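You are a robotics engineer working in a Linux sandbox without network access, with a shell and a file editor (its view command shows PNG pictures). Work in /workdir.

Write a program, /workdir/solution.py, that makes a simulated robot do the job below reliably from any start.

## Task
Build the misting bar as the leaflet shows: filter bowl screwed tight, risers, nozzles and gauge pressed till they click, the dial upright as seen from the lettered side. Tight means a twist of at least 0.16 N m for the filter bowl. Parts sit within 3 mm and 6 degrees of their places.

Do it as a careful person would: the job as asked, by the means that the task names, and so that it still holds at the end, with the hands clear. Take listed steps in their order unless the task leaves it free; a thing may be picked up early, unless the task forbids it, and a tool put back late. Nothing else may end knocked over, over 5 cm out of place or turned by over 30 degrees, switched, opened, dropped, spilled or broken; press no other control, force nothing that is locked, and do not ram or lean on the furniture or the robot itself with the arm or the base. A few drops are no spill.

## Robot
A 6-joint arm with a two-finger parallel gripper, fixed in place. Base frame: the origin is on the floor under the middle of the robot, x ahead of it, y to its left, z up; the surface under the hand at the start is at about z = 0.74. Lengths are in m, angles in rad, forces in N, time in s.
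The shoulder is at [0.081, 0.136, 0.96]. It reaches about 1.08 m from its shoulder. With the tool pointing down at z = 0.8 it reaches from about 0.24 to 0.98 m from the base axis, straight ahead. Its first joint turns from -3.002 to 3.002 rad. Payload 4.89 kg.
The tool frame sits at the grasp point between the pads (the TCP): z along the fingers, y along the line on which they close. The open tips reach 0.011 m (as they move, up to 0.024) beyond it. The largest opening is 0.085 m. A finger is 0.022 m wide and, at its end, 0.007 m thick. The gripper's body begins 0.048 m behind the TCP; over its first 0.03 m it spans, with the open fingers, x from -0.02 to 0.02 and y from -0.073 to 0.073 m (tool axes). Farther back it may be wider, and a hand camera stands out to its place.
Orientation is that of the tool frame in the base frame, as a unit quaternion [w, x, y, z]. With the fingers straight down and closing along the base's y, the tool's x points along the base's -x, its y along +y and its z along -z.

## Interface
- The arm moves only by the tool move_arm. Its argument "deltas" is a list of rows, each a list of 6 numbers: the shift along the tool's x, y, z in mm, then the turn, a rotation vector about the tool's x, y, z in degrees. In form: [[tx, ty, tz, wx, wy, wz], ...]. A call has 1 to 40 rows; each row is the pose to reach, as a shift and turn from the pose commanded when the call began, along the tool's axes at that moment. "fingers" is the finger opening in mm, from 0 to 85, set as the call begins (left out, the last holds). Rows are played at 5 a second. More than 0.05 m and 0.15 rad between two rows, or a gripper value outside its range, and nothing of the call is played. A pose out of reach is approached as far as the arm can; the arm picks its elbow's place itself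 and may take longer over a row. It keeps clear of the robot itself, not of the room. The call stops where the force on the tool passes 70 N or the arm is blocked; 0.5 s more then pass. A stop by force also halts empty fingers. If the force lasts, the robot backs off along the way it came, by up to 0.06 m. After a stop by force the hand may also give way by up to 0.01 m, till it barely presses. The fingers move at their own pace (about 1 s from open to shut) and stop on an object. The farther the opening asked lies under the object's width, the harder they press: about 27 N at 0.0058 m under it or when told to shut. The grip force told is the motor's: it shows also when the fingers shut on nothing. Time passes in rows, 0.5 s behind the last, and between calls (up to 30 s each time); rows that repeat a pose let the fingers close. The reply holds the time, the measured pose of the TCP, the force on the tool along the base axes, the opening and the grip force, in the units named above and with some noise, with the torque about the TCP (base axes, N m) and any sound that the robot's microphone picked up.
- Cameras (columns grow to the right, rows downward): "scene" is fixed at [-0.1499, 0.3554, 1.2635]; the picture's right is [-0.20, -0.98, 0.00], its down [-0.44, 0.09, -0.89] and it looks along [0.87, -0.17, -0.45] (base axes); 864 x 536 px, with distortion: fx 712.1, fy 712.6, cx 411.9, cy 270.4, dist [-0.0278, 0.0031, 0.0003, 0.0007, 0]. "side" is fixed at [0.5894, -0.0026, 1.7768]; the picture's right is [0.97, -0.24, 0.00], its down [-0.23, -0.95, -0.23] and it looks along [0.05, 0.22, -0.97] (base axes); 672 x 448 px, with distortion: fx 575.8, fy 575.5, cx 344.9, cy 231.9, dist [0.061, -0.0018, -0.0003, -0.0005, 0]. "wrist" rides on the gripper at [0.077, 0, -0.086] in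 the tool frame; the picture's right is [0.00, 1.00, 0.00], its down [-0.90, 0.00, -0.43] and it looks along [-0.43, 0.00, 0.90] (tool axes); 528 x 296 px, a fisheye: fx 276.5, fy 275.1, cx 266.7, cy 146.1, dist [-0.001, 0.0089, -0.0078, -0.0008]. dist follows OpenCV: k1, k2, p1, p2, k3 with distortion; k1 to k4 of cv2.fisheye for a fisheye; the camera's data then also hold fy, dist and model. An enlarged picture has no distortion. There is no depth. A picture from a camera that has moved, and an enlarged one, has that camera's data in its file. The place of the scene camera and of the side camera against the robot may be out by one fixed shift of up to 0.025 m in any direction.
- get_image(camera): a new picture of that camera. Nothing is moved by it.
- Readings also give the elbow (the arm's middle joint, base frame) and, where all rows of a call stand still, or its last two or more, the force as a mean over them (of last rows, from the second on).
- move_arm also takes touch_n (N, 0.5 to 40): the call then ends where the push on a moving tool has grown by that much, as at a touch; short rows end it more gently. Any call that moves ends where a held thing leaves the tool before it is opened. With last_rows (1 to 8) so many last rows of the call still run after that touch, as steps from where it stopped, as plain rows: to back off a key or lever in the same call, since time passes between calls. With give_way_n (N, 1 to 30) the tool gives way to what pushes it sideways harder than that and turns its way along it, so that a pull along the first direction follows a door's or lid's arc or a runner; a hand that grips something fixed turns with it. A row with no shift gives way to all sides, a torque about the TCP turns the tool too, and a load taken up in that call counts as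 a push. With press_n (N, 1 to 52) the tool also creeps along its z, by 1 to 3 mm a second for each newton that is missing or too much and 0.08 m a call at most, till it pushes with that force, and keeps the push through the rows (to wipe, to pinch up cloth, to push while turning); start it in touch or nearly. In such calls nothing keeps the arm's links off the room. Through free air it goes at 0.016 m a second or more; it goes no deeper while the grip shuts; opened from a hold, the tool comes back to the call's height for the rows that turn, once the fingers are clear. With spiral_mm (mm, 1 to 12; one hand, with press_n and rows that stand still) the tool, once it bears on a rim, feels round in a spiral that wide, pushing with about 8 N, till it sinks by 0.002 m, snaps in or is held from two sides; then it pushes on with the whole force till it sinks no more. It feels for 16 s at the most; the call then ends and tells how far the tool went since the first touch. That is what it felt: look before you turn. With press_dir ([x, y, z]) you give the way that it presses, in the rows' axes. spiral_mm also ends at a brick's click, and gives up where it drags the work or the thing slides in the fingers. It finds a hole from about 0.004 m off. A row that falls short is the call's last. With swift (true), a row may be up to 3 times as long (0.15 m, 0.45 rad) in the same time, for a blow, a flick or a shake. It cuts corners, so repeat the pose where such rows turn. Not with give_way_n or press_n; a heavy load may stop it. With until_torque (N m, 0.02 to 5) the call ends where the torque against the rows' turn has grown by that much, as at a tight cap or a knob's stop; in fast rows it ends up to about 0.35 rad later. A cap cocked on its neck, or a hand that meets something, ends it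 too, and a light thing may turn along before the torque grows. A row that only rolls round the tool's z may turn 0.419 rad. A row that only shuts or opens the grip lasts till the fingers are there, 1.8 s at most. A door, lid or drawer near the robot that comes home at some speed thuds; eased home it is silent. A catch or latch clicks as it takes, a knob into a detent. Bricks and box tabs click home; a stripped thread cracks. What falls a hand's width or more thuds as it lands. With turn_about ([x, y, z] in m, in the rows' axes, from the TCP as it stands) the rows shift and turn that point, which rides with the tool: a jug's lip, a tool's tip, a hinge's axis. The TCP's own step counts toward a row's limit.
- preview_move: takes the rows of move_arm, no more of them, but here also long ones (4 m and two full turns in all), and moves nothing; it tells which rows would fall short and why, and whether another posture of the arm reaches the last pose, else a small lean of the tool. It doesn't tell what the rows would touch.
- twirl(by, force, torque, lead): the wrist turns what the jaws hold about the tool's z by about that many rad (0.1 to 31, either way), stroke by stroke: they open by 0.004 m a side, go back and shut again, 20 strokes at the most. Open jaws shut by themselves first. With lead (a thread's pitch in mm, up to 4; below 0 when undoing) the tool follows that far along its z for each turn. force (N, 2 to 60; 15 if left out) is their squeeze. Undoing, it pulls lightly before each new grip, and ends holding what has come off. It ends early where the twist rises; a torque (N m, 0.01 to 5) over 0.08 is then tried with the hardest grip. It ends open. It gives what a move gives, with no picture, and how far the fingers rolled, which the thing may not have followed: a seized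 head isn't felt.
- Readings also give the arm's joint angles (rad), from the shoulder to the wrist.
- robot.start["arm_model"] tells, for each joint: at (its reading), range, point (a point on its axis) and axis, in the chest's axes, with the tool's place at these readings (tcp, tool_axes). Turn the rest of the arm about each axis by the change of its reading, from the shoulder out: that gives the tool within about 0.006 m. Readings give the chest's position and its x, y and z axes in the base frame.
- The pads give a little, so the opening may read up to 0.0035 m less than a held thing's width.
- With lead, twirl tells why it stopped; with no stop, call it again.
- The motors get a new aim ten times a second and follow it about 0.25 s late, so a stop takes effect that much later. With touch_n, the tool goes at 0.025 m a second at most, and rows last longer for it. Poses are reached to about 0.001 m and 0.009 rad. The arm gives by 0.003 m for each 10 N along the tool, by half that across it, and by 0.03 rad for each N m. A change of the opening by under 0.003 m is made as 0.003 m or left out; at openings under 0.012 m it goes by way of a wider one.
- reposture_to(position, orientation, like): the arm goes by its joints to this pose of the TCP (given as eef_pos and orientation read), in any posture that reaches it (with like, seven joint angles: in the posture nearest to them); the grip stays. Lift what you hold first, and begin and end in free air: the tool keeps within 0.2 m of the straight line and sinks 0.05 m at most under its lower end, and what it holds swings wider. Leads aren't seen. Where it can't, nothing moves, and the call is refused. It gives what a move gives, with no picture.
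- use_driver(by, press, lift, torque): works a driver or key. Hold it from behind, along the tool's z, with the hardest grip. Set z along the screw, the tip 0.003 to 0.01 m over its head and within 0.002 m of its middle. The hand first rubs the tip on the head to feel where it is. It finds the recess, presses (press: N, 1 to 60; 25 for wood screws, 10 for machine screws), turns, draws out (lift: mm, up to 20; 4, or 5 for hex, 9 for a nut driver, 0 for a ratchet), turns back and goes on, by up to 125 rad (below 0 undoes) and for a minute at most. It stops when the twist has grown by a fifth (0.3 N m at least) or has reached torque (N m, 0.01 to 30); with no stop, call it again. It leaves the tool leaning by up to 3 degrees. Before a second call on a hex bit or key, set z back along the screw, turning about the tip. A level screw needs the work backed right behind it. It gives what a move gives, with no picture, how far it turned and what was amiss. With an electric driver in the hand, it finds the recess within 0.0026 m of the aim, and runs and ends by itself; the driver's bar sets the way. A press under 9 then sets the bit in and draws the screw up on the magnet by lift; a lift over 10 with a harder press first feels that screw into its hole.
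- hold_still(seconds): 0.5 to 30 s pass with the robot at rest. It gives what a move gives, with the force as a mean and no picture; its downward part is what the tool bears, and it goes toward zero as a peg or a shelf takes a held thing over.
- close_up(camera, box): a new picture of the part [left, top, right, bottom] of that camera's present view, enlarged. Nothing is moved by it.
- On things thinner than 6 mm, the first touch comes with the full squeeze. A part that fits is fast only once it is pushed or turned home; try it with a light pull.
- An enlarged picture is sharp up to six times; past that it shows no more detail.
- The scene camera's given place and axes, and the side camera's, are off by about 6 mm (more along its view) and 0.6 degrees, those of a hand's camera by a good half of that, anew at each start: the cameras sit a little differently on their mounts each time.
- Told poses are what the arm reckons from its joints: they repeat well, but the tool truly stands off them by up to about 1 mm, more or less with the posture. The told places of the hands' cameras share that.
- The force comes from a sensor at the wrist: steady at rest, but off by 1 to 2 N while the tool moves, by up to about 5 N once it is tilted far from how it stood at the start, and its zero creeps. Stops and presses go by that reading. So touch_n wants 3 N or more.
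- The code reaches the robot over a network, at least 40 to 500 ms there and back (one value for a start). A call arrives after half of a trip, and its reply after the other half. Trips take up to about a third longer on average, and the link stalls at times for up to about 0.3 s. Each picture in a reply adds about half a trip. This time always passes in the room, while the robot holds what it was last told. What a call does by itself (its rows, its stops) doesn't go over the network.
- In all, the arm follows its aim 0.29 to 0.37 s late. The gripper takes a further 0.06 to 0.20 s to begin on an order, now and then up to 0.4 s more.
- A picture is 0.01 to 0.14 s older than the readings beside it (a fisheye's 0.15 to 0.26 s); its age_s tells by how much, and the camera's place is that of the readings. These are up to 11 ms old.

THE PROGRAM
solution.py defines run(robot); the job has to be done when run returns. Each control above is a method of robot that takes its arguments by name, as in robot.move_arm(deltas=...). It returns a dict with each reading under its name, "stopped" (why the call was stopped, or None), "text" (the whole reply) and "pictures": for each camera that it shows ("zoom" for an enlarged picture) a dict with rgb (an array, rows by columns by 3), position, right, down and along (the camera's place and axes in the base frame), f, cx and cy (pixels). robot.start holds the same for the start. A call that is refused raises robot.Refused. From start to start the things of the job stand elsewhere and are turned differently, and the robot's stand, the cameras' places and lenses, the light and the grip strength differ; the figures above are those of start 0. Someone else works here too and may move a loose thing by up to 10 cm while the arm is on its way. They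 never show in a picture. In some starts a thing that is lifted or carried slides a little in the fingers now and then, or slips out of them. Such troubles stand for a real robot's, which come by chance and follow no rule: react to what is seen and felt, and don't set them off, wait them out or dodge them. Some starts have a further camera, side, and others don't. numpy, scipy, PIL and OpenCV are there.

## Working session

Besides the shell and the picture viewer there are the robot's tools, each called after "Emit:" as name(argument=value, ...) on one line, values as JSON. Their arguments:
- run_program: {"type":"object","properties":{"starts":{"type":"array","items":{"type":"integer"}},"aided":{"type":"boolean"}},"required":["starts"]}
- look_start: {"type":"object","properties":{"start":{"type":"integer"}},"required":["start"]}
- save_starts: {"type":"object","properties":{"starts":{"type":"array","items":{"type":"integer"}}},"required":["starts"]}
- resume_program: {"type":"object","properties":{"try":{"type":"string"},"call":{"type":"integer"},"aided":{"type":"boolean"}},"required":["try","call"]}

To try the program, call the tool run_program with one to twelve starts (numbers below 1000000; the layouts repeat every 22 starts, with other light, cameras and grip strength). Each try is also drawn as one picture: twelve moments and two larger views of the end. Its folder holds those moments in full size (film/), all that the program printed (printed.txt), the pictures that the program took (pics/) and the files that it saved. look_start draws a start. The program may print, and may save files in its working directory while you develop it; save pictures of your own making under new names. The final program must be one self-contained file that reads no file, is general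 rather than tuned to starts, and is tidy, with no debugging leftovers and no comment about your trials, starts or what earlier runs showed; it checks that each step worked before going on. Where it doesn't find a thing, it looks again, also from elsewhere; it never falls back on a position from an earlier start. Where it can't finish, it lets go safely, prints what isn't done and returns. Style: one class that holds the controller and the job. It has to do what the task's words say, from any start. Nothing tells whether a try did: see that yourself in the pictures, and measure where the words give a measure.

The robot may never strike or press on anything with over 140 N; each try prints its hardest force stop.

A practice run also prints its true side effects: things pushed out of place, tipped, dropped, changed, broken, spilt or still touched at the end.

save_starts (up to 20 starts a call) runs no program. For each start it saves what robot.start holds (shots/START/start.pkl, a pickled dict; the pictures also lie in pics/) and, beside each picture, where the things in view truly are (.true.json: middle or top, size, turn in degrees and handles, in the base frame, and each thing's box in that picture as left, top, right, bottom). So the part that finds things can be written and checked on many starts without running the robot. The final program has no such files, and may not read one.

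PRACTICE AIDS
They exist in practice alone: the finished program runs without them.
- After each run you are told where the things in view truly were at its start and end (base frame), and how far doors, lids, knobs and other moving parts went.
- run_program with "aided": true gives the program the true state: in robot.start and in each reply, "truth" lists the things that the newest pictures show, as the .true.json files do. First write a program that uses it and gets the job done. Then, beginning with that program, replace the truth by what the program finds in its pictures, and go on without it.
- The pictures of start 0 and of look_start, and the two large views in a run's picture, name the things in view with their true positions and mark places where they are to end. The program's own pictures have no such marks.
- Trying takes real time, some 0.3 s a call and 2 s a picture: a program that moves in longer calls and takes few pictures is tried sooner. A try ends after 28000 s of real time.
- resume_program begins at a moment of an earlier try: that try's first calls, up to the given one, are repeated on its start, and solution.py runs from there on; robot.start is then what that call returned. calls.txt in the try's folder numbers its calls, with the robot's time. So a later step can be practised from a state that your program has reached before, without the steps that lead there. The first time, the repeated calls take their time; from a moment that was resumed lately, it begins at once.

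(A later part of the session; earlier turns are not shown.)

View /workdir/runs/063_start4013/film.png

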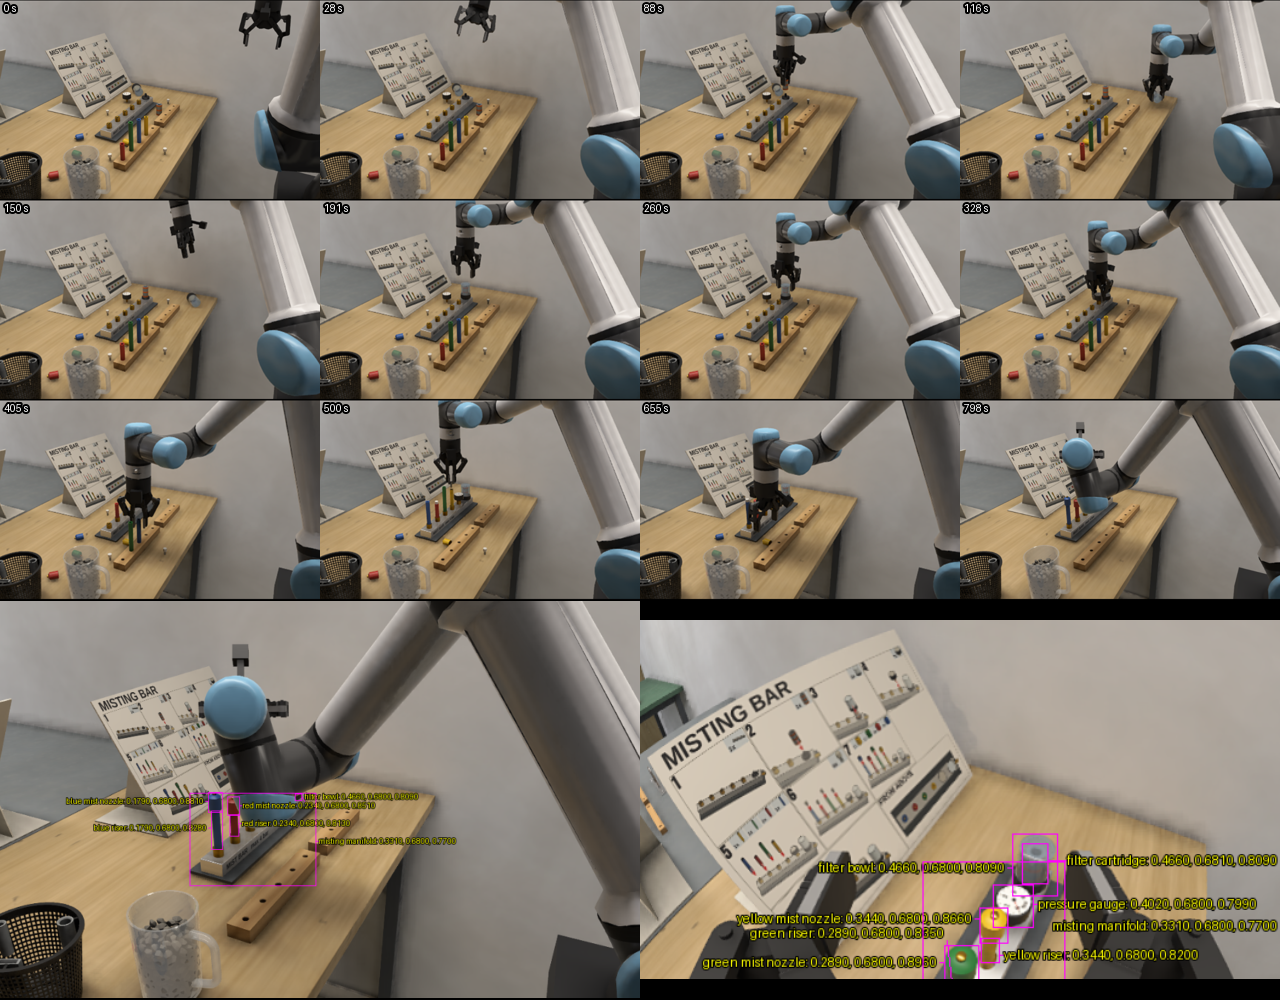

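```bash
cd /workdir && cp solution.py solution_063.py && ls runs/063_start4013 && sed -n 1,420p solution.py
```

```text
calls.txt
film
film.png
pics
printed.txt
solution.py
"""Builds the misting bar of the leaflet with one arm and its hand camera."""
from contextlib import contextmanager
from itertools import product
from types import SimpleNamespace as Record

import cv2
import numpy as np
from scipy import ndimage, stats
from scipy.spatial.transform import Rotation

MM = 0.001
UP = np.array([0.0, 0.0, 1.0])
TABLE_Z = 0.74

# The arm and the hand.
SHOULDER = np.array([0.06, 0.0, 0.96])
UPPER_ARM, FOREARM, WRIST_1, WRIST_2, HAND = 0.425, 0.392, 0.134, 0.100, 0.2421
JOINT_LOW = np.array([-1.85, -0.3, 0.17, -1.0, 0.42, -2.9])
JOINT_HIGH = np.array([2.0, 1.70, 2.50, 4.0, 2.50, 2.9])
LENS = np.array([0.077, 0.0, -0.086])
LENS_AXES = np.array([[0.0, 1.0, 0.0], [-0.9026, 0.0, -0.4304], [-0.4304, 0.0, 0.9026]])
OPEN = 0.085

# Colour classes of pixels, as bits.
WOOD, LIGHT, GREY, DARK, DIM, RED, GREEN, BLUE, YELLOW, ORANGE, FADED = (1 << bit for bit in range(11))
NEUTRAL = LIGHT | GREY | DARK
COLOURS = {"blue": BLUE, "red": RED, "green": GREEN, "yellow": YELLOW}
KIT = ([f"{colour} {kind}" for kind in ("riser", "nozzle") for colour in COLOURS]
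       + ["cartridge", "gauge", "bowl"] + 4 * ["strainer"])


def shape(profile, keys=(), grips=(0,), entry=0.0, clicks=False, pitches=(0,)):
    """A solid of revolution, in mm.

    profile: rows of height, radius and the colours of the band that ends there.
    keys: colours by which it is spotted, each with the height of that patch's middle.
    grips: the heights at which it may be held, the best first. entry: how far it slides onto its seat.
    pitches: the slopes of its axis, in degrees, at which it can lie on the table, the usual one first.
    """
    h, r, paint = np.array(profile, float).T
    stack = np.array([h[:-1], h[1:], np.maximum(r[:-1], r[1:])])[:, np.diff(h) > 0] * MM
    starts = np.flatnonzero(np.diff(stack[2], prepend=0))
    bands = np.array([stack[0, starts], np.r_[stack[0, starts[1:]], stack[1, -1]], stack[2, starts]])
    return Record(h=h * MM, r=r * MM, paint=paint.astype(int), length=h.max() * MM, radius=r.max() * MM, bands=bands,
                  keys=keys, grips=np.array(grips) * MM, girth=2 * np.interp(grips[0], h, r) * MM, entry=entry * MM,
                  clicks=clicks, pitches=np.radians(pitches))


def riser(length, colour):
    return shape([(0, 0, 0), (0, 2.7, colour), (2, 4, colour), (14, 4, colour), (14, 7, colour), (length, 7, colour),
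                  (length, 4.5, colour), (length, 0, 0)], [(colour, length / 2 + 7)],
                 [length - 14, length / 2 + 7, 26], 14, True)


def nozzle(colour):
    return shape([(0, 0, 0), (0, 9.3, colour | DARK), (0, 10.8, colour), (22.8, 10.8, colour), (27.6, 4, colour),
                  (27.6, 3.3, 0), (30.2, 3.3, YELLOW | DIM), (30.2, 0, YELLOW | DIM)],
                 [(colour, 12)], [12], 20, True, (0, -44))


SHAPES = {
    "cartridge": shape([(0, 0, 0), (0, 7, NEUTRAL), (0, 12, NEUTRAL), (6, 12, ORANGE), (20, 12, GREY | DIM),
                        (26, 12, ORANGE), (40, 12, GREY | DIM), (46, 12, ORANGE), (46, 7, NEUTRAL), (46, 0, NEUTRAL)],
                       [(ORANGE, 23), (NEUTRAL, 46)], [34], 14),
    "bowl": shape([(0, 0, 0), (0, 22.3, NEUTRAL), (17, 22.3, DARK), (17, 20.5, DARK), (61, 20.5, LIGHT | GREY),
                   (66, 16, LIGHT | GREY), (66, 0, LIGHT | GREY)],
                  [(NEUTRAL, 32), (DARK, 9)], [46, 11, 6], 56, False, (-2,)),
    "gauge": shape([(0, 0, 0), (0, 3, 0), (1.5, 4, 0), (14, 4, YELLOW | DIM), (14, 7, 0), (22, 7, YELLOW | DIM),
                    (22, 20, DARK | GREY), (41, 20, DARK | GREY | DIM), (42, 18.2, 0), (42, 0, LIGHT | GREY)],
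                   [(NEUTRAL, 31), (LIGHT, 42), (YELLOW, 15)], [32], 14, True, (0, 38)),
    "strainer": shape([(0, 0, 0), (0, 2.4, NEUTRAL | DIM), (1, 3.2, 0), (15, 3.2, NEUTRAL | DIM | FADED),
                       (15, 6, LIGHT | GREY | FADED), (24, 6, LIGHT | GREY | FADED), (24, 0, LIGHT)],
                      [(LIGHT, 21)], [19.5], 15, False, (0, 12)),
    "blue riser": riser(99, BLUE), "red riser": riser(69, RED),
    "green riser": riser(114, GREEN), "yellow riser": riser(84, YELLOW),
    **{name + " nozzle": nozzle(colour) for name, colour in COLOURS.items()},
    "port": shape([(0, 0, 0), (0, 9.2, 0), (16, 9.2, YELLOW), (16, 0, YELLOW)]),
    "spigot": shape([(0, 0, 0), (0, 16.8, 0), (9, 16.8, DARK), (9, 4.9, DARK), (21, 4.9, DARK), (24, 3, DARK),
                     (24, 0, DARK)]),
}

# The manifold in its own frame: x runs to the spigot, the lettered side faces -y.
PORTS = np.array([-152.5, -97.5, -42.5, 12.5, 70.5]) * MM
SPIGOT, BAR_TOP = 134.5 * MM, 36 * MM
BODY = np.array([[(-182.5, -45, 0), (167.5, 45, 8)], [(-176.5, -21, 0), (161.5, 21, 36)],
                 [(160, -6, 17), (182.5, 6, 29)]]) * MM
RACKS, RACK_TOP, STEM = [(252, 40), (180, 40)], 23 * MM, 14 * MM

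# The map of the bench, in the frame that the manifold had when it was first measured.
MAP_CORNER, MAP_SIZE, CELL = np.array([-0.66, -0.45]), np.array([1.2, 0.9]), 3 * MM
MAP_X, MAP_Y = (corner + CELL * np.arange(round(side / CELL)) for corner, side in zip(MAP_CORNER, MAP_SIZE))
CLUTTER_TOP, LEAFLET_SLOPE = 0.3, 1.9

# Views of the survey: the spot looked at, the lean of the line of sight, and the roll of the wrist.
SURVEY = [((0.0, 0.0), (0.0, -0.5), 0.0), ((0.22, 0.05), (0.1, 0.1), 1.5), ((0.22, -0.05), (-0.6, 0.1), 1.5),
          ((0.2, 0.0), (-0.1, -0.7), 0.0), ((0.0, -0.1), (0.0, 0.4), -1.5), ((0.0, 0.05), (-0.1, 0.0), -1.5),
          ((-0.1, -0.05), (0.6, -0.1), 0.0), ((-0.3, 0.0), (0.1, -0.7), 1.5), ((-0.3, 0.1), (0.0, 0.0), 1.5),
          ((-0.3, -0.1), (0.0, 0.4), 0.0), ((-0.25, -0.05), (-0.6, 0.0), 0.0)]

# The leaflet's steps, each with its parts, their places along the manifold and their heights over it.
RISERS = sorted((SHAPES[f"{colour} riser"].length + 2 * MM, colour, x) for colour, x in zip(COLOURS, PORTS))
STEPS = [[("cartridge", SPIGOT, 10 * MM)], [("bowl", SPIGOT, 0.0)], [("gauge", PORTS[4], 2 * MM)],
         [(f"{colour} riser", x, 2 * MM) for _, colour, x in RISERS],
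         [("strainer", x, top - 15 * MM) for top, _, x in RISERS],
         [(f"{colour} nozzle", x, top - 11 * MM) for top, colour, x in RISERS]]
NEEDLE = np.radians(225)
THREAD_DEPTH, THREAD_ANGLE, TIGHT = 6 * MM, 6 * np.pi, 0.2
HOVER, LIFT = 0.06, 0.035
AZIMUTHS = np.radians(np.arange(0, 360, 15))


def unit(v):
    return v / np.linalg.norm(v, axis=-1, keepdims=True)


def dot(a, b):
    return np.sum(a * b, axis=-1)


def turn(rotation_vector):
    return Rotation.from_rotvec(rotation_vector).as_matrix()


def heading(angle):
    return np.stack([np.cos(angle), np.sin(angle), np.zeros_like(angle)], -1)


def across(axis):
    """Two unit vectors at right angles to the axis and to each other."""
    first = unit(np.cross(axis, UP if abs(axis[2]) < 0.9 else [1.0, 0.0, 0.0]))
    return first, np.cross(axis, first)


def piece(name, foot, axis=UP):
    """A part in a pose: its foot is the end that goes down when it is fitted."""
    return Record(name=name, shape=SHAPES[name], foot=foot, axis=axis, seated=False, score=0.0)


def middle(part):
    return part.foot + part.axis * part.shape.length / 2


def underside(part):
    """The height of the part's lowest point."""
    low, high, radius = part.shape.bands
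    rims = np.minimum(low * part.axis[2], high * part.axis[2]) - radius * np.hypot(*part.axis[:2])
    return part.foot[2] + rims.min()


def nearest(part, point):
    """The point of the part's axis that lies nearest to the given one."""
    return part.foot + part.axis * ((point - part.foot) @ part.axis)


def outside(excess):
    """Signed distance to a box, from how far each coordinate lies beyond its faces."""
    return np.linalg.norm(np.maximum(excess, 0), axis=-1) + np.minimum(excess.max(axis=-1), 0)


class Assembler:
    def __init__(self, robot):
        self.robot = robot
        self.lens = robot.start["pictures"]["wrist"]
        self.mount = np.zeros(6)
        self.origin, self.axes = TABLE_Z * UP, np.eye(3)
        self.bar, self.disturbed, self.screwed = Record(origin=self.origin, axes=self.axes), False, 0.0
        self.steps = [[piece(name, self.bench(x, 0, BAR_TOP + z)) for name, x, z in step] for step in STEPS]
        self.table_end, self.table_front = 0.25, -0.2
        self.views, self.clutter, self.distances = [], None, None
        self.held, self.grip, self.clicked = None, None, False
        self.wood, self.tare = None, np.zeros(6)
        self.last_seen, self.empty_spots, self.stops, self.dead_ends = None, [], [], []
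        self.body, self.fittings, self.racks, self.parts = [], [], [], []
        self.note(robot.start)
        self.aim = self.p, self.R

    # ---- kinematics ----

    @staticmethod
    def links(q):
        """Joint positions and the tool pose for rows of joint angles."""
        out, left = heading(q[:, 0]), heading(q[:, 0] + np.pi / 2)

        def lean(angle):
            return np.sin(angle)[:, None] * out + np.cos(angle)[:, None] * UP

        pitch = q[:, 1] + q[:, 2] - q[:, 3]
        elbow = SHOULDER + UPPER_ARM * lean(q[:, 1])
        wrist0 = elbow + FOREARM * lean(q[:, 1] + q[:, 2])
        wrist1 = wrist0 + WRIST_1 * left
        ahead = lean(pitch + np.pi / 2)
        wrist2 = wrist1 + WRIST_2 * ahead
        z = np.cos(q[:, 4:5]) * left + np.sin(q[:, 4:5]) * lean(pitch + np.pi)
        x = -np.cos(q[:, 5:]) * ahead - np.sin(q[:, 5:]) * np.cross(z, ahead)
        return Record(left=left, ahead=ahead, elbow=elbow, wrist0=wrist0, wrist1=wrist1, wrist2=wrist2,
                      p=wrist2 + HAND * z, R=np.stack([x, np.cross(z, x), z], -1))

    @staticmethod
    def joints(p, R):
        """Joint angles for rows of tool poses; NaN where the arm cannot reach."""
        x, z = R[:, :, 0], R[:, :, 2]
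        wrist = p - HAND * z - SHOULDER
        with np.errstate(invalid="ignore"):
            pan = np.arctan2(wrist[:, 1], wrist[:, 0]) - np.arcsin(WRIST_1 / np.hypot(wrist[:, 0], wrist[:, 1]))
            pan = (pan + np.pi) % (2 * np.pi) - np.pi
            out, left = heading(pan), heading(pan + np.pi / 2)
            pitch = np.arctan2(-dot(z, out), -z[:, 2])
            ahead = np.cos(pitch)[:, None] * out - np.sin(pitch)[:, None] * UP
            wrist = wrist - WRIST_2 * ahead
            far, high = dot(wrist, out), wrist[:, 2]
            bend = np.arccos((far ** 2 + high ** 2 - UPPER_ARM ** 2 - FOREARM ** 2) / (2 * UPPER_ARM * FOREARM))
            lift = np.arctan2(far, high) - np.arctan2(FOREARM * np.sin(bend), UPPER_ARM + FOREARM * np.cos(bend))
            roll = np.arctan2(-dot(x, np.cross(z, ahead)), -dot(x, ahead))
            return np.stack([pan, lift, bend, lift + bend - pitch, np.arccos(dot(z, left)), roll], -1)

    @staticmethod
    def tip(width):
        """How far the fingertips reach beyond the TCP at this opening."""
        return 0.024 - 0.057 * (1 - np.cos(np.arcsin(width / 0.114 - 0.103)))

    # ---- collisions ----

    def hand_spheres(self, width):
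        """The hand as rows of x, y, z and radius in the tool frame."""
        finger = [(x, y, 0, 0) for x in (-11, 0, 11) for y in (0, 7.5)] + [(x, 0, -6, 0) for x in (-11, 11)]
        finger += [(x, 4, z, 4) for x in (-7, 0, 7) for z in (-4, -12, -20, -29)]
        finger += [(x, y, z, r) for x in (-6, 6) for y, z, r in ((9, -11, 5), (9, -20, 6), (9, -30, 6), (11, -42, 9),
                                                                 (21, -52, 10))]
        finger = np.array(finger) * MM + [0, width / 2, self.tip(width), 0]
        knuckle = np.array([0, 0.046 + 0.008 * np.sqrt(width / OPEN), -0.078, 0.018])
        side = np.vstack([finger, knuckle, (knuckle + finger[-1] * [0, 1, 1, 1.6]) / 2])
        body = np.array([(0, 0, -75, 30), (0, 0, -105, 43), (0, 0, -135, 43), (83, 0, -99, 26), (55, 0, -115, 18),
                         (-50, 0, -110, 27)]) * MM
        return np.vstack([side, side * [1, -1, 1, 1], body])

    def solids(self, points, skip=(), reach=0.002):
        """Distance from points to the manifold, the racks and the parts, up to the given reach."""
        flat = points.reshape(-1, 3)
        x, y, z = columns = np.ascontiguousarray(flat.T)
        gap = np.full(len(flat), reach)
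        things = self.body + self.racks + [part for part in self.fittings + self.parts
                                           if not any(part is other for other in skip)]
        if not len(flat) or not things:
            return gap.reshape(points.shape[:-1])
        centres, halves = np.array([(thing.middle, np.abs(thing.axes) @ thing.half) if hasattr(thing, "half") else (
            middle(thing), np.abs(thing.axis) * thing.shape.length / 2 + thing.shape.radius)
            for thing in things]).transpose(1, 0, 2)
        lows, highs = centres - halves - reach, centres + halves + reach
        for k in np.flatnonzero(np.all((lows < columns.max(axis=1)) & (highs > columns.min(axis=1)), axis=1)):
            thing, low, high = things[k], lows[k], highs[k]
            close = np.flatnonzero((z < high[2]) & (x > low[0]) & (x < high[0]) & (y > low[1]) & (y < high[1]))
            if len(close):
                gap[close] = np.minimum(gap[close], self.gap_to(thing, flat[close]))
        return gap.reshape(points.shape[:-1])

    @staticmethod
    def gap_to(thing, points):
        """Distance from points to a box, or to a part, which is taken as a stack of cylinders."""
        if hasattr(thing, "half"):
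            return outside(np.abs((points - thing.middle) @ thing.axes) - thing.half)
        offset = points - thing.foot
        height = offset @ thing.axis
        aside = np.sqrt(np.maximum(dot(offset, offset) - height ** 2, 0))
        gap = np.inf
        for low, high, radius in thing.shape.bands.T:
            beyond, beside = np.maximum(low - height, height - high), aside - radius
            gap = np.minimum(gap, np.where((beyond > 0) & (beside > 0), np.hypot(beyond, beside),
                                           np.maximum(beyond, beside)))
        return gap

    def room(self, points):
        """Distance from points to the wall at the table's end and to the other things that stand on the table."""
        local = (points - self.origin) @ self.axes
        gap = self.table_end - local[..., 0]
        if self.distances is None:
            return np.minimum(gap, local[..., 2] - CLUTTER_TOP + 0.02)
        index = (local - np.r_[MAP_CORNER, 0])[..., ::-1] / (2 * CELL)
        cell = np.clip(np.rint(index), 0, np.array(self.distances.shape) - 1).astype(int)
        beyond = np.linalg.norm(index - cell, axis=-1) * 2 * CELL
        mapped = self.distances[cell[..., 0], cell[..., 1], cell[..., 2]]
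        return np.minimum(gap, np.where(beyond > 2 * CELL, np.hypot(mapped, beyond), mapped))

    def clearance(self, q, width, skip=(), reach=0.03, laden=False):
        """Least gap between the robot, with what it holds if laden, and its surroundings, for rows of joint angles.

        The table's height is known so well that a gap to it counts for more than it measures.
        """
        gap = np.full(len(q), -1.0)
        valid = np.all(np.isfinite(q), axis=1)
        arm = self.links(q[valid])
        hand = self.hand_spheres(width)
        if laden:
            skin = self.samples(piece(self.held.name, self.grip.foot, self.grip.axis), LENS)[::3, :3]
            hand = np.vstack([hand, np.column_stack([skin, np.full(len(skin), MM)])])
        centres = [arm.elbow, arm.elbow + 0.14 * arm.left, (arm.elbow + arm.wrist0) / 2,
                   arm.wrist0 - 0.02 * arm.left, arm.wrist0 + 0.06 * arm.left, arm.wrist1 - 0.015 * arm.ahead,
                   arm.wrist2 - 0.015 * arm.R[:, :, 2], arm.wrist2 + 0.06 * arm.R[:, :, 2]]
        radii = np.r_[hand[:, 3], 0.085, 0.085, 0.06, 0.07, 0.06, 0.07, 0.07, 0.05]
        points = np.concatenate([arm.p[:, None] + hand[:, :3] @ arm.R.transpose(0, 2, 1), np.stack(centres, 1)], 1)
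        gaps = np.minimum(self.room(points) - radii - 0.004, 2.5 * (points[..., 2] - TABLE_Z - radii))
        for group in (radii <= 0.01, radii > 0.01):
            near = self.solids(points[:, group], skip, reach + radii[group].max()) - radii[group]
            gaps[:, group] = np.minimum(gaps[:, group], near)
        gap[valid] = np.minimum(gaps.min(axis=1), reach)
        return gap

    def postures(self, p, R):
        """Like joints, but also NaN outside the joint ranges that keep the arm off its own body."""
        q = self.joints(p, R)
        q[~np.all((q > JOINT_LOW) & (q < JOINT_HIGH), axis=1) | (q[:, 1] < self.least_lift(q[:, 0]))] = np.nan
        return q

    @staticmethod
    def least_lift(pan):
        """How far back the upper arm may lean, at this angle of the first joint, without meeting the body."""
        return 0.4 * pan - 0.7

    # ---- moving ----

    def call(self, control, **arguments):
        try:
            return getattr(self.robot, control)(**arguments)
        except self.robot.Refused as refusal:
            raise RuntimeError(f"the robot refused: {refusal}") from refusal

    def note(self, reply):
        self.p = np.array(reply["eef_pos"], float)
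        self.R = Rotation.from_quat(np.roll(reply["orientation"], -1)).as_matrix()
        self.q = np.delete(reply["joint angles"], 2)
        self.width = float(np.clip(reply["gripper_width"], 0, OPEN))
        self.load = np.r_[reply["force"], reply["torque"]] - self.tare
        self.clicked |= "snap" in str(reply.get("heard")) or "click" in str(reply.get("heard"))
        if self.held:
            self.held.foot, self.held.axis = self.p + self.R @ self.grip.foot, self.R @ self.grip.axis
        return reply

    def play(self, p, R, **options):
        """Sends rows of tool poses to the arm; True if they were played to their end.

        Rows count from the pose last commanded, which is estimated from what was asked and what was reached.
        """
        for first in range(0, len(p), 40):
            asked_p, asked_R = p[first:first + 40], R[first:first + 40]
            shifts = (asked_p - self.aim[0]) @ self.aim[1] / MM
            turns = Rotation.from_matrix(self.aim[1].T @ asked_R).as_rotvec(degrees=True)
            reply = self.note(self.call("move_arm", deltas=np.hstack([shifts, turns]).tolist(), **options))
            short = reply["stopped"] or any(key.startswith("out of reach") for key in reply)
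            lost = short or "press_n" in options or np.linalg.norm(self.p - asked_p[-1]) > 0.002
            self.aim = self.blend(asked_p[-1], asked_R[-1], self.p, self.R, 1.0 if lost else 0.3)
            if self.held and (self.width < 0.003 or "left the" in str(reply["stopped"])):
                self.forget(self.held)
                raise RuntimeError("it slipped out of the fingers")
            if short:
                return False
        return True

    @staticmethod
    def blend(p0, R0, p1, R1, share):
        """The poses at this share of the way from one pose to another."""
        return p0 + share * (p1 - p0), turn(share * Rotation.from_matrix(R1 @ R0.T).as_rotvec()) @ R0

    def line(self, p, R, step):
        """Poses along the straight line from the present one, without that."""
        swing = Rotation.from_matrix(R @ self.aim[1].T).magnitude()
        count = int(max(np.linalg.norm(p - self.aim[0]) / step, swing / 0.1)) + 1
        return self.blend(*self.aim, p, R, np.arange(1, count + 1)[:, None] / count)

    def follow(self, path, **options):
        """Plays a finely sampled joint path in as few rows as the arm accepts, and lets the arm settle."""
        arm = self.links(path)
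        rows, (p, R), stride = [], self.aim, 0.028 if self.held else 0.044
        for k in range(1, len(path)):
            if np.linalg.norm(arm.p[k] - p) > stride or np.trace(R.T @ arm.R[k]) < 1 + 2 * np.cos(0.135):
                rows.append(k - 1)
                p, R = arm.p[k - 1], arm.R[k - 1]
        rows += [len(path) - 1] * 2
        return self.play(arm.p[rows], arm.R[rows], **options)

    @staticmethod
    def between(stops):
        """A joint path through the given postures."""
        legs = [np.linspace(a, b, int(np.abs(b - a) @ [1, 1, 1, 0.5, 0.5, 0.5] / 0.012) + 2)
                for a, b in zip(stops, stops[1:])]
        return np.vstack(legs)

    def raised(self, q, rise):
        """Postures that lift the tool from q, drawing it in where the arm would not reach."""
        arm = self.links(q[None])
        share = np.linspace(0, 1, 5)[1:, None]
        for pull in (0.0, 0.4, 1.0, -0.4):
            way = UP + pull * unit((SHOULDER - arm.p[0]) * [1, 1, 0])
            stops = self.postures(arm.p + share * rise * way, np.repeat(arm.R, len(share), 0))
            if np.all(np.isfinite(stops)):
                return list(stops)
        return []

    def routes(self, start, goal):
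        """Joint paths between two postures, from the lowest to the highest."""
        levels = self.links(np.array([start, goal])).p[:, 2] - TABLE_Z
        heights = np.array([0, 0.06, 0.09, 0.12, 0.16, 0.2, 0.24] if self.held else [0, 0.12, 0.2])
        rises = np.maximum(heights[:, None] - levels, 0)
        pairs = set(product(*rises.T)) if self.held else set(map(tuple, rises))
        pairs = [(*pair, False) for pair in sorted(pairs, key=lambda pair: np.sum((levels + pair) ** 2))]
        pairs += [(*np.maximum(height - levels, 0), tuck) for tuck in (False, True) for height in (0.28, 0.38)]
        for up, down, tuck in pairs:
            tucked = [np.array([q[0], max(self.least_lift(q[0]), -0.1), 1.8, 1.9, np.pi / 2, q[5]])
                      for q in (start, goal) if tuck]
            yield self.between([start] + self.raised(start, up) + tucked + self.raised(goal, down)[::-1] + [goal])

    def route(self, goal, width):
        """The lowest joint path to a posture that keeps clear of everything known, or the best there is; or None."""
        def worth(gap):
            return gap - 0.7 * np.maximum(gap - 0.005, 0)

        start = self.joints(self.p[None], self.R[None])[0]
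        best, best_path = -0.012, None
        for path in self.routes(start if np.all(np.isfinite(start)) else self.q, goal):
            gaps = self.clearance(path[::2], width, [self.held], laden=bool(self.held))
            p = self.links(path[::2]).p
            wanted = np.minimum(gaps[0] + 0.2 * np.linalg.norm(p - p[0], axis=1),
```

```bash
cd /workdir && sed -n 420,860p solution.py
```

```text
            wanted = np.minimum(gaps[0] + 0.2 * np.linalg.norm(p - p[0], axis=1),
                                gaps[-1] + 0.2 * np.linalg.norm(p - p[-1], axis=1))
            spare = np.min(worth(gaps) - worth(np.minimum(wanted, 0.02 if self.held else 0.03)))
            spare -= 0.006 * sum(np.abs(path - stop).max(axis=1).min() < 0.05 for stop in self.stops)
            if spare > best:
                best, best_path = spare, path
            if spare > -0.001:
                break
        return best_path

    def travel(self, goal, width):
        """Takes the arm to a posture and empty fingers to an opening; True if it got there.

        Where either end is cramped, it goes with the narrower opening. Where the arm is stopped, it goes a little way
        back, and later paths avoid that posture.
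        """
        width = self.width if self.held else width
        if self.clearance(goal[None], width, [self.held])[0] < -0.001:
            return False
        wide, narrow = max(width, self.width), min(width, self.width)
        cramped = wide - narrow > 0.003 and self.clearance(np.array([self.q, goal]), wide).min() < 0.003
        if cramped and width < self.width:
            self.wait(fingers=width / MM)
        path = self.route(goal, narrow if cramped else wide)
        if path is None:
            return False
        if self.follow(path, **({} if self.held or cramped else {"fingers": width / MM})):
            return self.wait(fingers=width / MM) if cramped and width > narrow else True
        self.stops.append(self.q)
        self.follow(self.between([self.q, *path[np.abs(path - self.q).sum(axis=1).argmin()::-1][:25]]))
        return False

    # ---- pictures ----

    def develop(self, shot, wood=None):
        """Turns a camera's reply into a picture with colour classes, which are taken relative to the table top."""
        logs = np.log(cv2.GaussianBlur(shot["rgb"].astype(np.float32), (0, 0), 0.7) + 12)
        tint, light = logs[..., :2] - logs[..., 1:], logs.mean(axis=2)
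        if wood is None:
            bright = tint[light >= np.percentile(light, 35)]
            warmth = bright.sum(axis=1)
            wood = np.median(bright[warmth >= np.percentile(warmth, [12, 97]).mean()], axis=0)
        u, v = np.moveaxis(tint - wood.astype(np.float32), 2, 0)
        woody = (np.abs(u - 0.02) < 0.08) & (np.abs(v - 0.03) < 0.13)
        light = light - np.percentile(light[woody] if woody.mean() > 0.03 else light, 60)
        pale = (np.abs(u + 0.13) < 0.13) & (np.abs(v + 0.25) < 0.15)
        # Upright faces are darker and warmer than level ones, being lit by the table.
        shaded, greenness = (light < -0.35) & (light > -1.3), v - 1.9 * u
        classes = sum(bit * test.astype(np.uint16) for bit, test in (
            (WOOD, woody & (light > -0.8)), (DIM, (np.abs(u) < 0.17) & (np.abs(v) < 0.25) & (light < -0.3)),
            (LIGHT, pale & (light > -0.15)), (GREY, pale & (light > -0.9) & (light < 0.1)),
            (DARK, (np.abs(u + 0.08) < 0.2) & (np.abs(v + 0.12) < 0.25) & (light < -0.7)),
            (FADED, woody & (u + v < -0.06) & (light < 0)), (RED, (u > 0.2) & (v < 0.5 * u - 0.08)),
            (GREEN, (u < -0.18) & (v > -0.1) | shaded & (u < -0.03) & (v > 0.05) & (greenness > 0.25)),
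            (BLUE, (v < -0.38) & (u + v < -0.56) | shaded & (v < -0.2) & (u < 0.1) & (greenness < -0.13)),
            (YELLOW, (v > 0.28) & (u > -0.18) & (u < 0.4 * v + 0.03)),
            (ORANGE, (u > 0.15) & (v > 0.5 * u - 0.17) & (v < 2.2 * u))))
        left, _, right = np.linalg.svd([shot["right"], shot["down"], shot["along"]])
        return Record(position=np.array(shot["position"]), axes=left @ right, f=shot["f"], wood=wood,
                      centre=np.array([shot["cx"], shot["cy"]]), classes=classes.astype(np.uint16),
                      tones=np.dstack([0.6 * light, u, v]), near=np.full(u.shape, np.inf, np.float32), blurred={})

    def mask_hand(self, picture):
        """Notes how far from the lens the hand is in each pixel that it covers."""
        spheres = self.hand_spheres(self.width)
        spheres = spheres[spheres[:, 2] > -0.07]
        eye, axes = self.camera(picture)
        seen = (self.p + spheres[:, :3] @ self.R.T - eye) @ axes.T
        for k in np.argsort(-seen[:, 2]):
            pixel = seen[k, :2] / seen[k, 2] * picture.f + picture.centre
            size = (spheres[k, 3] + 0.001) * picture.f * np.linalg.norm(seen[k]) / seen[k, 2] ** 2
            cv2.circle(picture.near, tuple(pixel.astype(int).tolist()), int(size), float(seen[k, 2]), -1)

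    def camera(self, picture, mount=None):
        """Where the lens was and how it was turned, corrected for the way it sits on its mount."""
        mount = self.mount if mount is None else mount
        return picture.position + mount[:3] @ picture.axes, turn(mount[3:]) @ picture.axes

    def project(self, picture, points, mount=None):
        eye, axes = self.camera(picture, mount)
        seen = (points - eye) @ axes.T
        depth = np.maximum(seen[..., 2], 0.001)
        return seen[..., :2] / depth[..., None] * picture.f + picture.centre, depth

    def rays(self, picture, pixels):
        eye, axes = self.camera(picture)
        flat = (pixels - picture.centre) / picture.f
        return eye, unit(np.column_stack([flat, np.ones(len(flat))]) @ axes)

    def lookup(self, picture, points, layer):
        """A layer's values where the points appear, and whether they are in view and not behind the hand."""
        pixels, depth = self.project(picture, points)
        size = np.array(layer.shape[1::-1]) - 1
        column, row = np.moveaxis(np.clip(np.rint(pixels), 0, size).astype(int), -1, 0)
        inside = np.all((pixels >= 0) & (pixels <= size), axis=-1)
        return layer[row, column], inside & (depth < picture.near[row, column] + 0.002)

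    def covered(self, picture, boxes, parts):
        """The pixels in which these things appear, with a margin."""
        corners = np.mgrid[-1:2:2, -1:2:2, -1:2:2].reshape(3, -1).T
        hulls = [box.middle + corners * box.half @ box.axes.T for box in boxes]
        hulls += [self.samples(part, picture.position)[:, :3] for part in parts]
        mask = np.zeros(picture.near.shape, np.uint8)
        for pixels, depth in (self.project(picture, points) for points in hulls):
            if depth.min() > 0.05:
                outline = cv2.convexHull(pixels.astype(np.int32))
                cv2.polylines(cv2.fillConvexPoly(mask, outline, 1), [outline], True, 1, 9)
        return mask > 0

    def blobs(self, picture, paint):
        """Middles and areas, in pixels, of the patches of the given colours; dark ones are parted from the manifold."""
        mask = (picture.classes & paint > 0) & np.isinf(picture.near)
        mask = (mask & ~self.covered(picture, self.body, []) if paint & DARK else mask).astype(np.uint8)
        if paint == ORANGE:
            mask = cv2.morphologyEx(mask, cv2.MORPH_CLOSE, np.ones((int(picture.f / 25),) * 2))
        _, _, sizes, middles = cv2.connectedComponentsWithStats(cv2.morphologyEx(mask, cv2.MORPH_OPEN, np.ones((3, 3))))
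        return middles[1:], sizes[1:, cv2.CC_STAT_AREA]

    # ---- fitting shapes to pictures ----

    @staticmethod
    def depth_in(part, points):
        """How far points lie inside the part, across its axis; negative outside."""
        offset = points - part.foot
        height = offset @ part.axis
        wall = np.interp(height, part.shape.h + np.arange(len(part.shape.h)) * 1e-9, part.shape.r, -1, -1)
        return wall - np.linalg.norm(offset - height[..., None] * part.axis, axis=-1)

    @staticmethod
    def samples(part, eye):
        """Rows of a point, a contour direction and a colour: the part's rims, its outlines from the eye, its skin."""
        h, r, paint = part.shape.h, part.shape.r, part.shape.paint
        rise = (eye - part.foot) @ part.axis
        toward = eye - part.foot - rise * part.axis
        far = np.linalg.norm(toward) + 1e-9
        toward, aside = toward / far, np.cross(part.axis, toward / far)
        rows = []

        def add(height, radius, angle, sweep=0.0, climb=0.0, flare=0.0, colour=0):
            height, radius, angle = (v.reshape(-1, 1) for v in np.broadcast_arrays(height, radius, angle))
            out = np.cos(angle) * toward + np.sin(angle) * aside
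            run = sweep * (np.cos(angle) * aside - np.sin(angle) * toward) + climb * part.axis + flare * out
            rows.append(np.hstack([part.foot + height * part.axis + radius * out, run, colour + 0 * angle]))

        for k in range(len(h) - 1):
            band, flare = h[k + 1] - h[k], r[k + 1] - r[k]
            if r[k] > 0:
                add(h[k], r[k], np.linspace(0, 2 * np.pi, int(np.clip(r[k] / MM * 4, 12, 48)), endpoint=False), 1.0)
            cosine = (r[k] + flare / max(band, 1e-9) * (rise - h[k])) / far
            if band > 2.5 * MM and abs(cosine) < 1:
                share = np.linspace(0, 1, int(min(band / MM / 1.5, 24)) + 2)[1:-1, None]
                add(h[k] + share * band, r[k] + share * flare, np.arccos(cosine) * np.array([-1, 1]), 0, band, flare)
            if paint[k + 1] and np.hypot(band, flare) > 2.5 * MM:
                share = np.linspace(0, 1, int(np.hypot(band, flare) / MM / 8) + 3)[1:-1, None]
                spread = np.linspace(-1, 1, 5) * (0.8 if band > abs(flare) else 2.5)
                add(h[k] + share * band, r[k] + share * flare, spread, colour=paint[k + 1])
        return np.vstack(rows)

    def skin(self, part):
        """Points all over the part's surface."""
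        return self.samples(part, middle(part) + UP)[:, :3]

    def sketch(self, parts, picture):
        """What the picture should show of the parts: contour points with their normals, and coloured skin points."""
        eye, visible = self.camera(picture)[0], []
        for part in parts:
            rows = self.samples(part, eye)
            rows = rows[self.lookup(picture, rows[:, :3], picture.near)[1]]
            sight = rows[:, None, :3] + unit(eye - rows[:, None, :3]) * np.geomspace(0.5 * MM, 0.1, 20)[:, None]
            seen = np.all(self.depth_in(part, sight) < 0.1 * MM, axis=1)
            seen[seen] = np.all(self.solids(sight[seen, 5:], parts) > -0.7 * MM, axis=1)
            seen &= rows[:, 2] > TABLE_Z - 2.5 * MM
            visible.append(rows[seen])
        rows = np.vstack(visible)
        rim, skin = rows[rows[:, 6] == 0], rows[rows[:, 6] > 0]
        if len(rim) < 12:
            return None
        pixels, depth = self.project(picture, rim[:, :3])
        along = unit(self.project(picture, rim[:, :3] + MM * unit(rim[:, 3:6]))[0] - pixels + 1e-9)
        return Record(points=rim[:, :3], pixels=pixels, along=along, normal=along[:, ::-1] * [1, -1],
                      scale=np.mean(depth) / picture.f, skin=self.project(picture, skin[:, :3])[0],
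                      paint=skin[:, 6].astype(np.uint16))

    @staticmethod
    def read(layer, pixels, how=cv2.INTER_LINEAR):
        return cv2.remap(layer, pixels.astype(np.float32), None, how, borderMode=cv2.BORDER_REPLICATE)

    def align(self, picture, sketch, slack):
        """The shift, in pixels and within the slack, at which the sketch suits the picture best, and how well."""
        step = max(int(round(0.8 * MM / sketch.scale)), 1)
        if step not in picture.blurred:
            picture.blurred[step] = cv2.GaussianBlur(picture.tones, (0, 0), 0.5 * step)
        count = int(slack / sketch.scale / step)
        shifts = step * np.mgrid[-count:count + 1, -count:count + 1].reshape(2, -1).T
        spots, stride = sketch.pixels[::2, None] + shifts, step * sketch.normal[::2, None]
        contrast = self.read(picture.blurred[step], spots + stride) - self.read(picture.blurred[step], spots - stride)
        edges = np.tanh(np.linalg.norm(contrast, axis=2) / 0.15).mean(axis=0)
        colours = 0.5
        if len(sketch.skin):
            classes = self.read(picture.classes, sketch.skin[:, None] + shifts, cv2.INTER_NEAREST)
            colours = np.mean(classes & sketch.paint[:, None] > 0, axis=0)
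        score = edges * (0.2 + 0.8 * colours)
        return shifts[np.argmax(score)], score.max()

    def edges(self, picture, sketch, shift, reach):
        """For each contour point, the pixel of the nearest strong edge and that edge's weight."""
        window = max(reach / sketch.scale, 1.5)
        steps = np.arange(-int(2 * window) - 6, int(2 * window) + 7) / 2
        spots = (sketch.pixels + shift)[:, None] + steps[:, None] * sketch.normal[:, None]
        strip = sum(self.read(picture.tones, spots + aside * sketch.along[:, None]) for aside in (-1.5, 0, 1.5)) / 3
        slope = np.linalg.norm(ndimage.gaussian_filter1d(strip, 1.6, axis=1, order=1), axis=2)
        before, here, after, steps = slope[:, :-2], slope[:, 1:-1], slope[:, 2:], steps[1:-1]
        peaks = (here >= np.maximum(before, after)) & (np.abs(steps) <= window)
        merit = peaks * np.sqrt(here) * np.exp(-0.5 * (steps / window) ** 2)
        best = np.arange(len(merit)), np.argmax(merit, axis=1)
        fine = (after[best] - before[best]) / np.maximum(4 * here[best] - 2 * before[best] - 2 * after[best], 1e-6)
        offset = steps[best[1]] + np.clip(fine, -0.5, 0.5) / 2
        weight = np.clip(here[best] * max(0.4 * MM / sketch.scale, 1) / 0.012 - 0.3, 0, 1) * peaks[best]
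        return sketch.pixels + shift + offset[:, None] * sketch.normal, weight

    def fit(self, parts, pictures, spread, slack, frame=np.eye(3), mount_spread=(), pivot=None):
        """Moves the parts as one until their contours lie on the pictures' edges; returns how well they then suit.

        spread holds the expected error of three shifts and three turns along the frame's axes. With mount_spread, the
        camera's mount is adjusted too.
        """
        pivot = np.mean([middle(part) for part in parts], axis=0) if pivot is None else pivot
        scale = np.r_[spread, mount_spread]
        total = np.zeros(len(scale))

        def moved(points, change):
            return pivot + frame @ change[:3] + (points - pivot) @ turn(frame @ change[3:6]).T

        for free, reach in ((slack, 2 * MM), (slack / 3, 1.5 * MM), (0, 1.2 * MM), (0, 0.8 * MM), (0, 0.6 * MM)):
            misses, slopes, weights = [], [], []
            for picture in pictures:
                sketch = self.sketch(parts, picture)
                if sketch is None:
                    continue
                found, weight = self.edges(picture, sketch, self.align(picture, sketch, free)[0] if free else 0, reach)
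                noise = np.hypot(0.15 * MM / sketch.scale, 0.3)
                trials = np.array([dot(self.project(picture, moved(sketch.points, change), self.mount + np.resize(
                    change[6:], 6))[0] - found, sketch.normal) / noise
                    for change in np.vstack([0 * scale, 1e-5 * np.eye(len(scale))])])
                misses.append(trials[0])
                slopes.append((trials[1:] - trials[0]).T / 1e-5 * scale)
                weights.append(weight * min(25 / len(weight), 1))
            if not misses:
                return 0.0
            miss, slope, weight = map(np.concatenate, (misses, slopes, weights))
            step = np.zeros(len(scale))
            for limit in (40, 15, 8, 5, 3.5, 3) if free else (4, 3, 2.5, 2.5):
                trust = weight / (1 + ((miss + slope @ step) / limit) ** 2) ** 2
                step = -np.linalg.solve(slope.T * trust @ slope + np.eye(len(scale)), slope.T @ (trust * miss) + total)
            total, step = total + step, step * scale
            for part in parts:
                part.foot, part.axis = moved(part.foot, step), turn(frame @ step[3:6]) @ part.axis
            pivot = pivot + frame @ step[:3]
            self.mount = self.mount + np.resize(step[6:], 6)
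        return self.suits(parts, pictures, 0)

    def suits(self, parts, pictures, slack):
        """How well the parts, as they are placed, suit the pictures that show them: from 0 to 1."""
        sketches = [(picture, self.sketch(parts, picture)) for picture in pictures]
        scores = [(self.align(picture, sketch, slack)[1], len(sketch.points)) for picture, sketch in sketches if sketch]
        return sum(score * count for score, count in scores) / (sum(count for _, count in scores) + 10)

    def photo(self, target, radius):
        """An enlarged picture from the hand camera that shows a ball about the target."""
        seen = LENS_AXES @ ((target - self.p) @ self.R - LENS)
        aside = np.hypot(seen[0], seen[1]) + 1e-9
        centre = seen[:2] / aside * np.arctan2(aside, seen[2]) * self.lens["f"] + [self.lens["cx"], self.lens["cy"]]
        size = np.array(self.lens["rgb"].shape[1::-1])
        half = max(np.arctan2(radius, np.linalg.norm(seen)) * self.lens["f"], 40)
        centre = np.clip(centre, 10, size - 10)
        box = np.r_[np.maximum(centre - half, 0), np.minimum(centre + half, size)]
        shot = self.call("close_up", camera="wrist", box=[int(v) for v in box])["pictures"]["zoom"]
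        picture = self.develop(shot, self.wood)
        self.mask_hand(picture)
        return picture

    def viewpoint(self, target, distance, direction, roll=None):
        """Moves the camera to look at the target from as near the given direction as it can."""
        grid = np.meshgrid(np.radians([0, 15, 30, 45]), np.radians(np.arange(0, 360, 30)),
                           np.radians(np.arange(0, 360, 30)), [1.0, 1.2])
        tilt, azimuth, yaw, stretch = (g.ravel() for g in grid)
        R = turn(tilt[:, None] * heading(azimuth)) @ turn(yaw[:, None] * UP) @ np.diag([-1.0, 1.0, -1.0])
        sight = R @ unit(np.array([-0.3, 0.0, 1.0]))
        q = self.postures(target - distance * stretch[:, None] * sight - R @ LENS, R)
        cost = np.arccos(np.clip(-sight @ unit(direction), -1, 1)) + (stretch - 1) + 0.03 * np.abs(q - self.q).sum(1)
        if roll is not None:
            cost += 0.3 * np.abs(q[:, 5] - roll)
        cost[self.clearance(q, OPEN) < 0.016] = np.inf
        return any(np.isfinite(cost[k]) and self.travel(q[k], OPEN) for k in np.argsort(cost)[:3])

    def sidestep(self, distance, width):
        """Moves the hand a little up and aside, for a second view; True if it did."""
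        shifts = np.array([(0, 1, 0), (0, -1, 0), (1, 0, 0), (-1, 0, 0)]) @ self.R.T * [1, 1, 0] * distance + 0.02 * UP
        q = self.postures(self.p + shifts, np.repeat(self.R[None], len(shifts), 0))
        best = np.argmax(self.clearance(q, width, [self.held], 0.015, bool(self.held)) - 0.0001 * np.arange(len(q)))
        return np.all(np.isfinite(q[best])) and self.travel(q[best], width)

    # ---- finding the bench ----

    def bench(self, x, y, z=0.0):
        """A point of the bench's frame in the base frame."""
        return self.origin + np.stack(np.broadcast_arrays(x, y, z), -1) @ self.axes.T

    def spot_manifold(self, picture):
        """Looks for the row of brass ports on its grey plate; returns a score from 0 to 1, the origin and the axes."""
        eye, rays = self.rays(picture, np.argwhere(picture.classes & YELLOW)[:, ::-1])
        rays = rays[rays[:, 2] < -0.1]
        if not len(rays):
            return 0.0, self.origin, self.axes
        brass = eye + rays * (TABLE_Z + BAR_TOP + 0.010 - eye[2]) / rays[:, 2:]
        brass = np.unique(np.round(brass / 0.006), axis=0) * [0.006, 0.006, 0] + TABLE_Z * UP
        brass = brass[::len(brass) // 500 + 1]
        angles = np.radians(np.arange(0, 360, 2))
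        origins = brass[:, None, None] - PORTS[:, None, None] * heading(angles)
        origins, angles = origins.reshape(-1, 3), np.resize(angles, origins.size // 3)
        scores = np.ones(len(origins))
        for paint, floor, marks in (
                (NEUTRAL, 0.1, [(x, y, 0.008) for x in np.linspace(-0.175, 0.16, 4) for y in (-0.038, 0.038)]),
                (WOOD, 0.2, [(x, y, 0.0) for x in np.linspace(-0.175, 0.16, 8) for y in (-0.057, 0.057)]),
                (YELLOW, 0.3, [(x + side, side, 0.046) for x in PORTS for side in (-0.005, 0.005)]),
                (DARK, 0.2, [(SPIGOT + x, y, 0.042) for x in (-0.008, 0.008) for y in (-0.008, 0.008)]),
                (WOOD, 0.4, [(x, y, 0.0) for x in (-0.2, -0.22) for y in (-0.035, 0, 0.035)])):
            x, y, z = np.array(marks).T[:, :, None, None]
            points = origins + x * heading(angles) + y * heading(angles + np.pi / 2) + z * UP
            classes, seen = self.lookup(picture, points, picture.classes)
            scores *= floor + (1 - floor) * np.mean(seen & (classes & paint > 0), axis=0)
            best = np.argsort(-scores)[:len(scores) // 4 + 1]
            origins, angles, scores = origins[best], angles[best], scores[best]
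        return scores[0], origins[0], turn(angles[0] * UP)

    def flatten(self, picture, layer, height, cell=CELL):
        """A layer of the picture as a map of the bench, for what lies at the given height."""
        eye, axes = self.camera(picture)
        lens = np.array([[picture.f, 0, picture.centre[0]], [0, picture.f, picture.centre[1]], [0, 0, 1]])
        plane = np.column_stack([cell * self.axes[:, :2], self.bench(*MAP_CORNER, height) - eye])
        size = [round(side / cell) for side in MAP_SIZE]
        return cv2.warpPerspective(layer, lens @ axes @ plane, size, flags=cv2.INTER_NEAREST | cv2.WARP_INVERSE_MAP)

    def place_manifold(self, origin, axes):
        """Takes this as the manifold's pose and moves along all that belongs on it, and the map until that is drawn."""
        for part in sum(self.steps, [part for part in self.parts if part.seated]):
            part.foot = origin + axes @ ((part.foot - self.bar.origin) @ self.bar.axes)
        self.bar = Record(origin=origin, axes=axes)
        self.body = [Record(middle=origin + axes @ (low + high) / 2, half=(high - low) / 2, axes=axes)
                     for low, high in BODY]
        self.fittings = [piece("port", origin + axes @ [x, 0, BAR_TOP]) for x in PORTS]
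        self.fittings.append(piece("spigot", origin + axes @ [SPIGOT, 0, BAR_TOP]))
        if self.distances is None:
            self.origin, self.axes = origin, axes

    def register(self, pictures, slack, mount_spread=(), lift=MM):
        """Fits the manifold's pose to the pictures; returns how well it then suits them, with all that is on it."""
        spread = [slack, slack, lift, 0.0003, 0.0003, 4 * slack]
        self.fit(self.fittings, pictures, spread, slack, mount_spread=mount_spread)
        along = self.fittings[-1].foot - self.fittings[0].foot
        axes = turn(np.arctan2(along[1], along[0]) * UP)
        self.place_manifold(self.fittings[2].foot - axes @ [PORTS[2], 0, BAR_TOP], axes)
        return self.suits(self.fittings + [part for part in self.parts if part.seated], pictures, 0)

    def find_racks(self, pictures):
        """Finds the racks, which lie along the manifold, by their edges and by being redder than the table."""
        sums = 0.0
        for picture in pictures:
            wooden = (picture.classes & WOOD > 0) & np.isinf(picture.near)
            redness = picture.tones[..., 1] - 0.4 * picture.tones[..., 2]
            layers = self.flatten(picture, np.dstack([wooden, redness, picture.tones[..., 0]]), RACK_TOP, MM)
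            wooden, redness, light = cv2.split(layers)
            slopes = [np.tanh(np.abs(cv2.Sobel(light, -1, *way, ksize=5)) / 2) for way in ((1, 0), (0, 1))]
            sums = sums + np.dstack([wooden, np.clip(redness / 0.03, 0, 1), *slopes]) * wooden[..., None]
        redness, ends, sides = cv2.split(sums[..., 1:] / np.maximum(sums[..., :1], 2))
        self.racks = []
        for length, width in RACKS:
            end, side = cv2.blur(ends, (1, width)), cv2.blur(sides, (length, 1))
            score = (cv2.blur(redness, (length, width)) * np.roll(end, length // 2, 1) * np.roll(end, -length // 2, 1)
                     * np.roll(side, width // 2, 0) * np.roll(side, -width // 2, 0))
            row, column = np.unravel_index(score.argmax(), score.shape)
            if score[row, column] > 0.06:
                redness[row - width:row + width, column - length // 2:column + length // 2] = 0
                centre = self.bench(*(MAP_CORNER + MM * np.array([column, row])), RACK_TOP / 2)
                self.racks.append(Record(middle=centre, half=np.r_[length * MM, width * MM, RACK_TOP] / 2,
                                         axes=self.axes))

    # ---- finding the parts ----

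    def sightings(self, pictures, paint, form, height):
        """Points where patches of this colour, the size of the shape at this height, are seen from several sides."""
        radius, views = form.bands[2, np.searchsorted(form.bands[0], height) - 1], []
        for picture in pictures:
            middles, areas = self.blobs(picture, paint)
            eye, rays = self.rays(picture, middles)
            areas = areas * ((eye[2] - self.origin[2]) / picture.f / rays[:, 2]) ** 2 / radius
            keep = (rays[:, 2] < -0.3) & (areas > 0.8 * radius) & (areas < 3 * form.length + 5 * radius)
            if keep.any():
                views.append((eye, rays[keep]))
        if not views:
            return []
        heights = self.origin[2] + np.arange(2, 170, 2) * MM
        points = np.vstack([eye + rays[:, None] * ((heights - eye[2]) / rays[:, 2:])[..., None] for eye, rays in views])
        votes = 0.0
        for eye, rays in views:
            miss = dot(points - eye, points - eye) - ((points - eye) @ rays.T).max(axis=2) ** 2
            votes = votes + np.exp(-miss / (0.002 + 0.1 * form.length) ** 2)
        points, votes = points[np.arange(len(points)), votes.argmax(axis=1)], votes.max(axis=1)
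        share = votes / np.maximum(sum(self.lookup(picture, points, picture.near)[1] for picture in pictures), 2)
        found = []
        for k in np.argsort(-votes):
            if votes[k] > 1.4 and share[k] > 0.25 and all(np.linalg.norm(points[k] - p) > 0.015 for p in found):
                found.append(points[k])
        return found

    def recognise(self, name, point, height, pictures):
        """The part in the pose that suits the pictures best, with this height of its axis near the point."""
        pictures = [picture for picture in pictures if self.lookup(picture, point, picture.near)[1]]

        def best_of(trials, count):
            for trial in trials:
                trial.foot[2] += max(self.origin[2] - underside(trial), 0)
            for few, keep in ((pictures[::len(pictures) // 2 + 1], 8), (pictures, count)):
                trials = sorted(trials, key=lambda trial: -self.suits([trial], few, 0.004))[:keep]
            for trial in trials:
                trial.score = self.fit([trial], pictures, [0.005] * 3 + [0.15] * 3, 0.004)
            return max(trials, key=self.credit)

        standing = [piece(name, np.r_[point[:2], self.origin[2] + z]) for z in (0, RACK_TOP - STEM)]
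        standing += [piece(name, point - height * axis, axis) for axis in (UP, -UP)]
        ways = heading(np.radians(np.arange(0, 360, 10 if "riser" in name else 20)))
        lying = [[piece(name, point - height * axis, axis) for axis in np.cos(pitch) * ways + np.sin(pitch) * UP]
                 for pitch in SHAPES[name].pitches]
        part = max(best_of(standing, 2), best_of(lying[0], 3), key=self.credit)
        for trials in lying[1:] if self.credit(part) < 0.75 else ():
            rival = best_of(trials, 3)
            part = rival if self.credit(rival) > self.credit(part) + 0.1 else part
        if abs(part.axis[2]) < 0.95 and middle(part)[2] > self.origin[2] + part.shape.radius + 0.003:
            way = unit(part.axis * [1, 1, 0])
            leaning = [unit(sign * way + slope * UP) for sign in (1, -1) for slope in (-0.9, -0.5, -0.2, 0.2, 0.5, 0.9)]
            trials = [piece(name, middle(part) - axis * part.shape.length / 2, axis) for axis in leaning]
```

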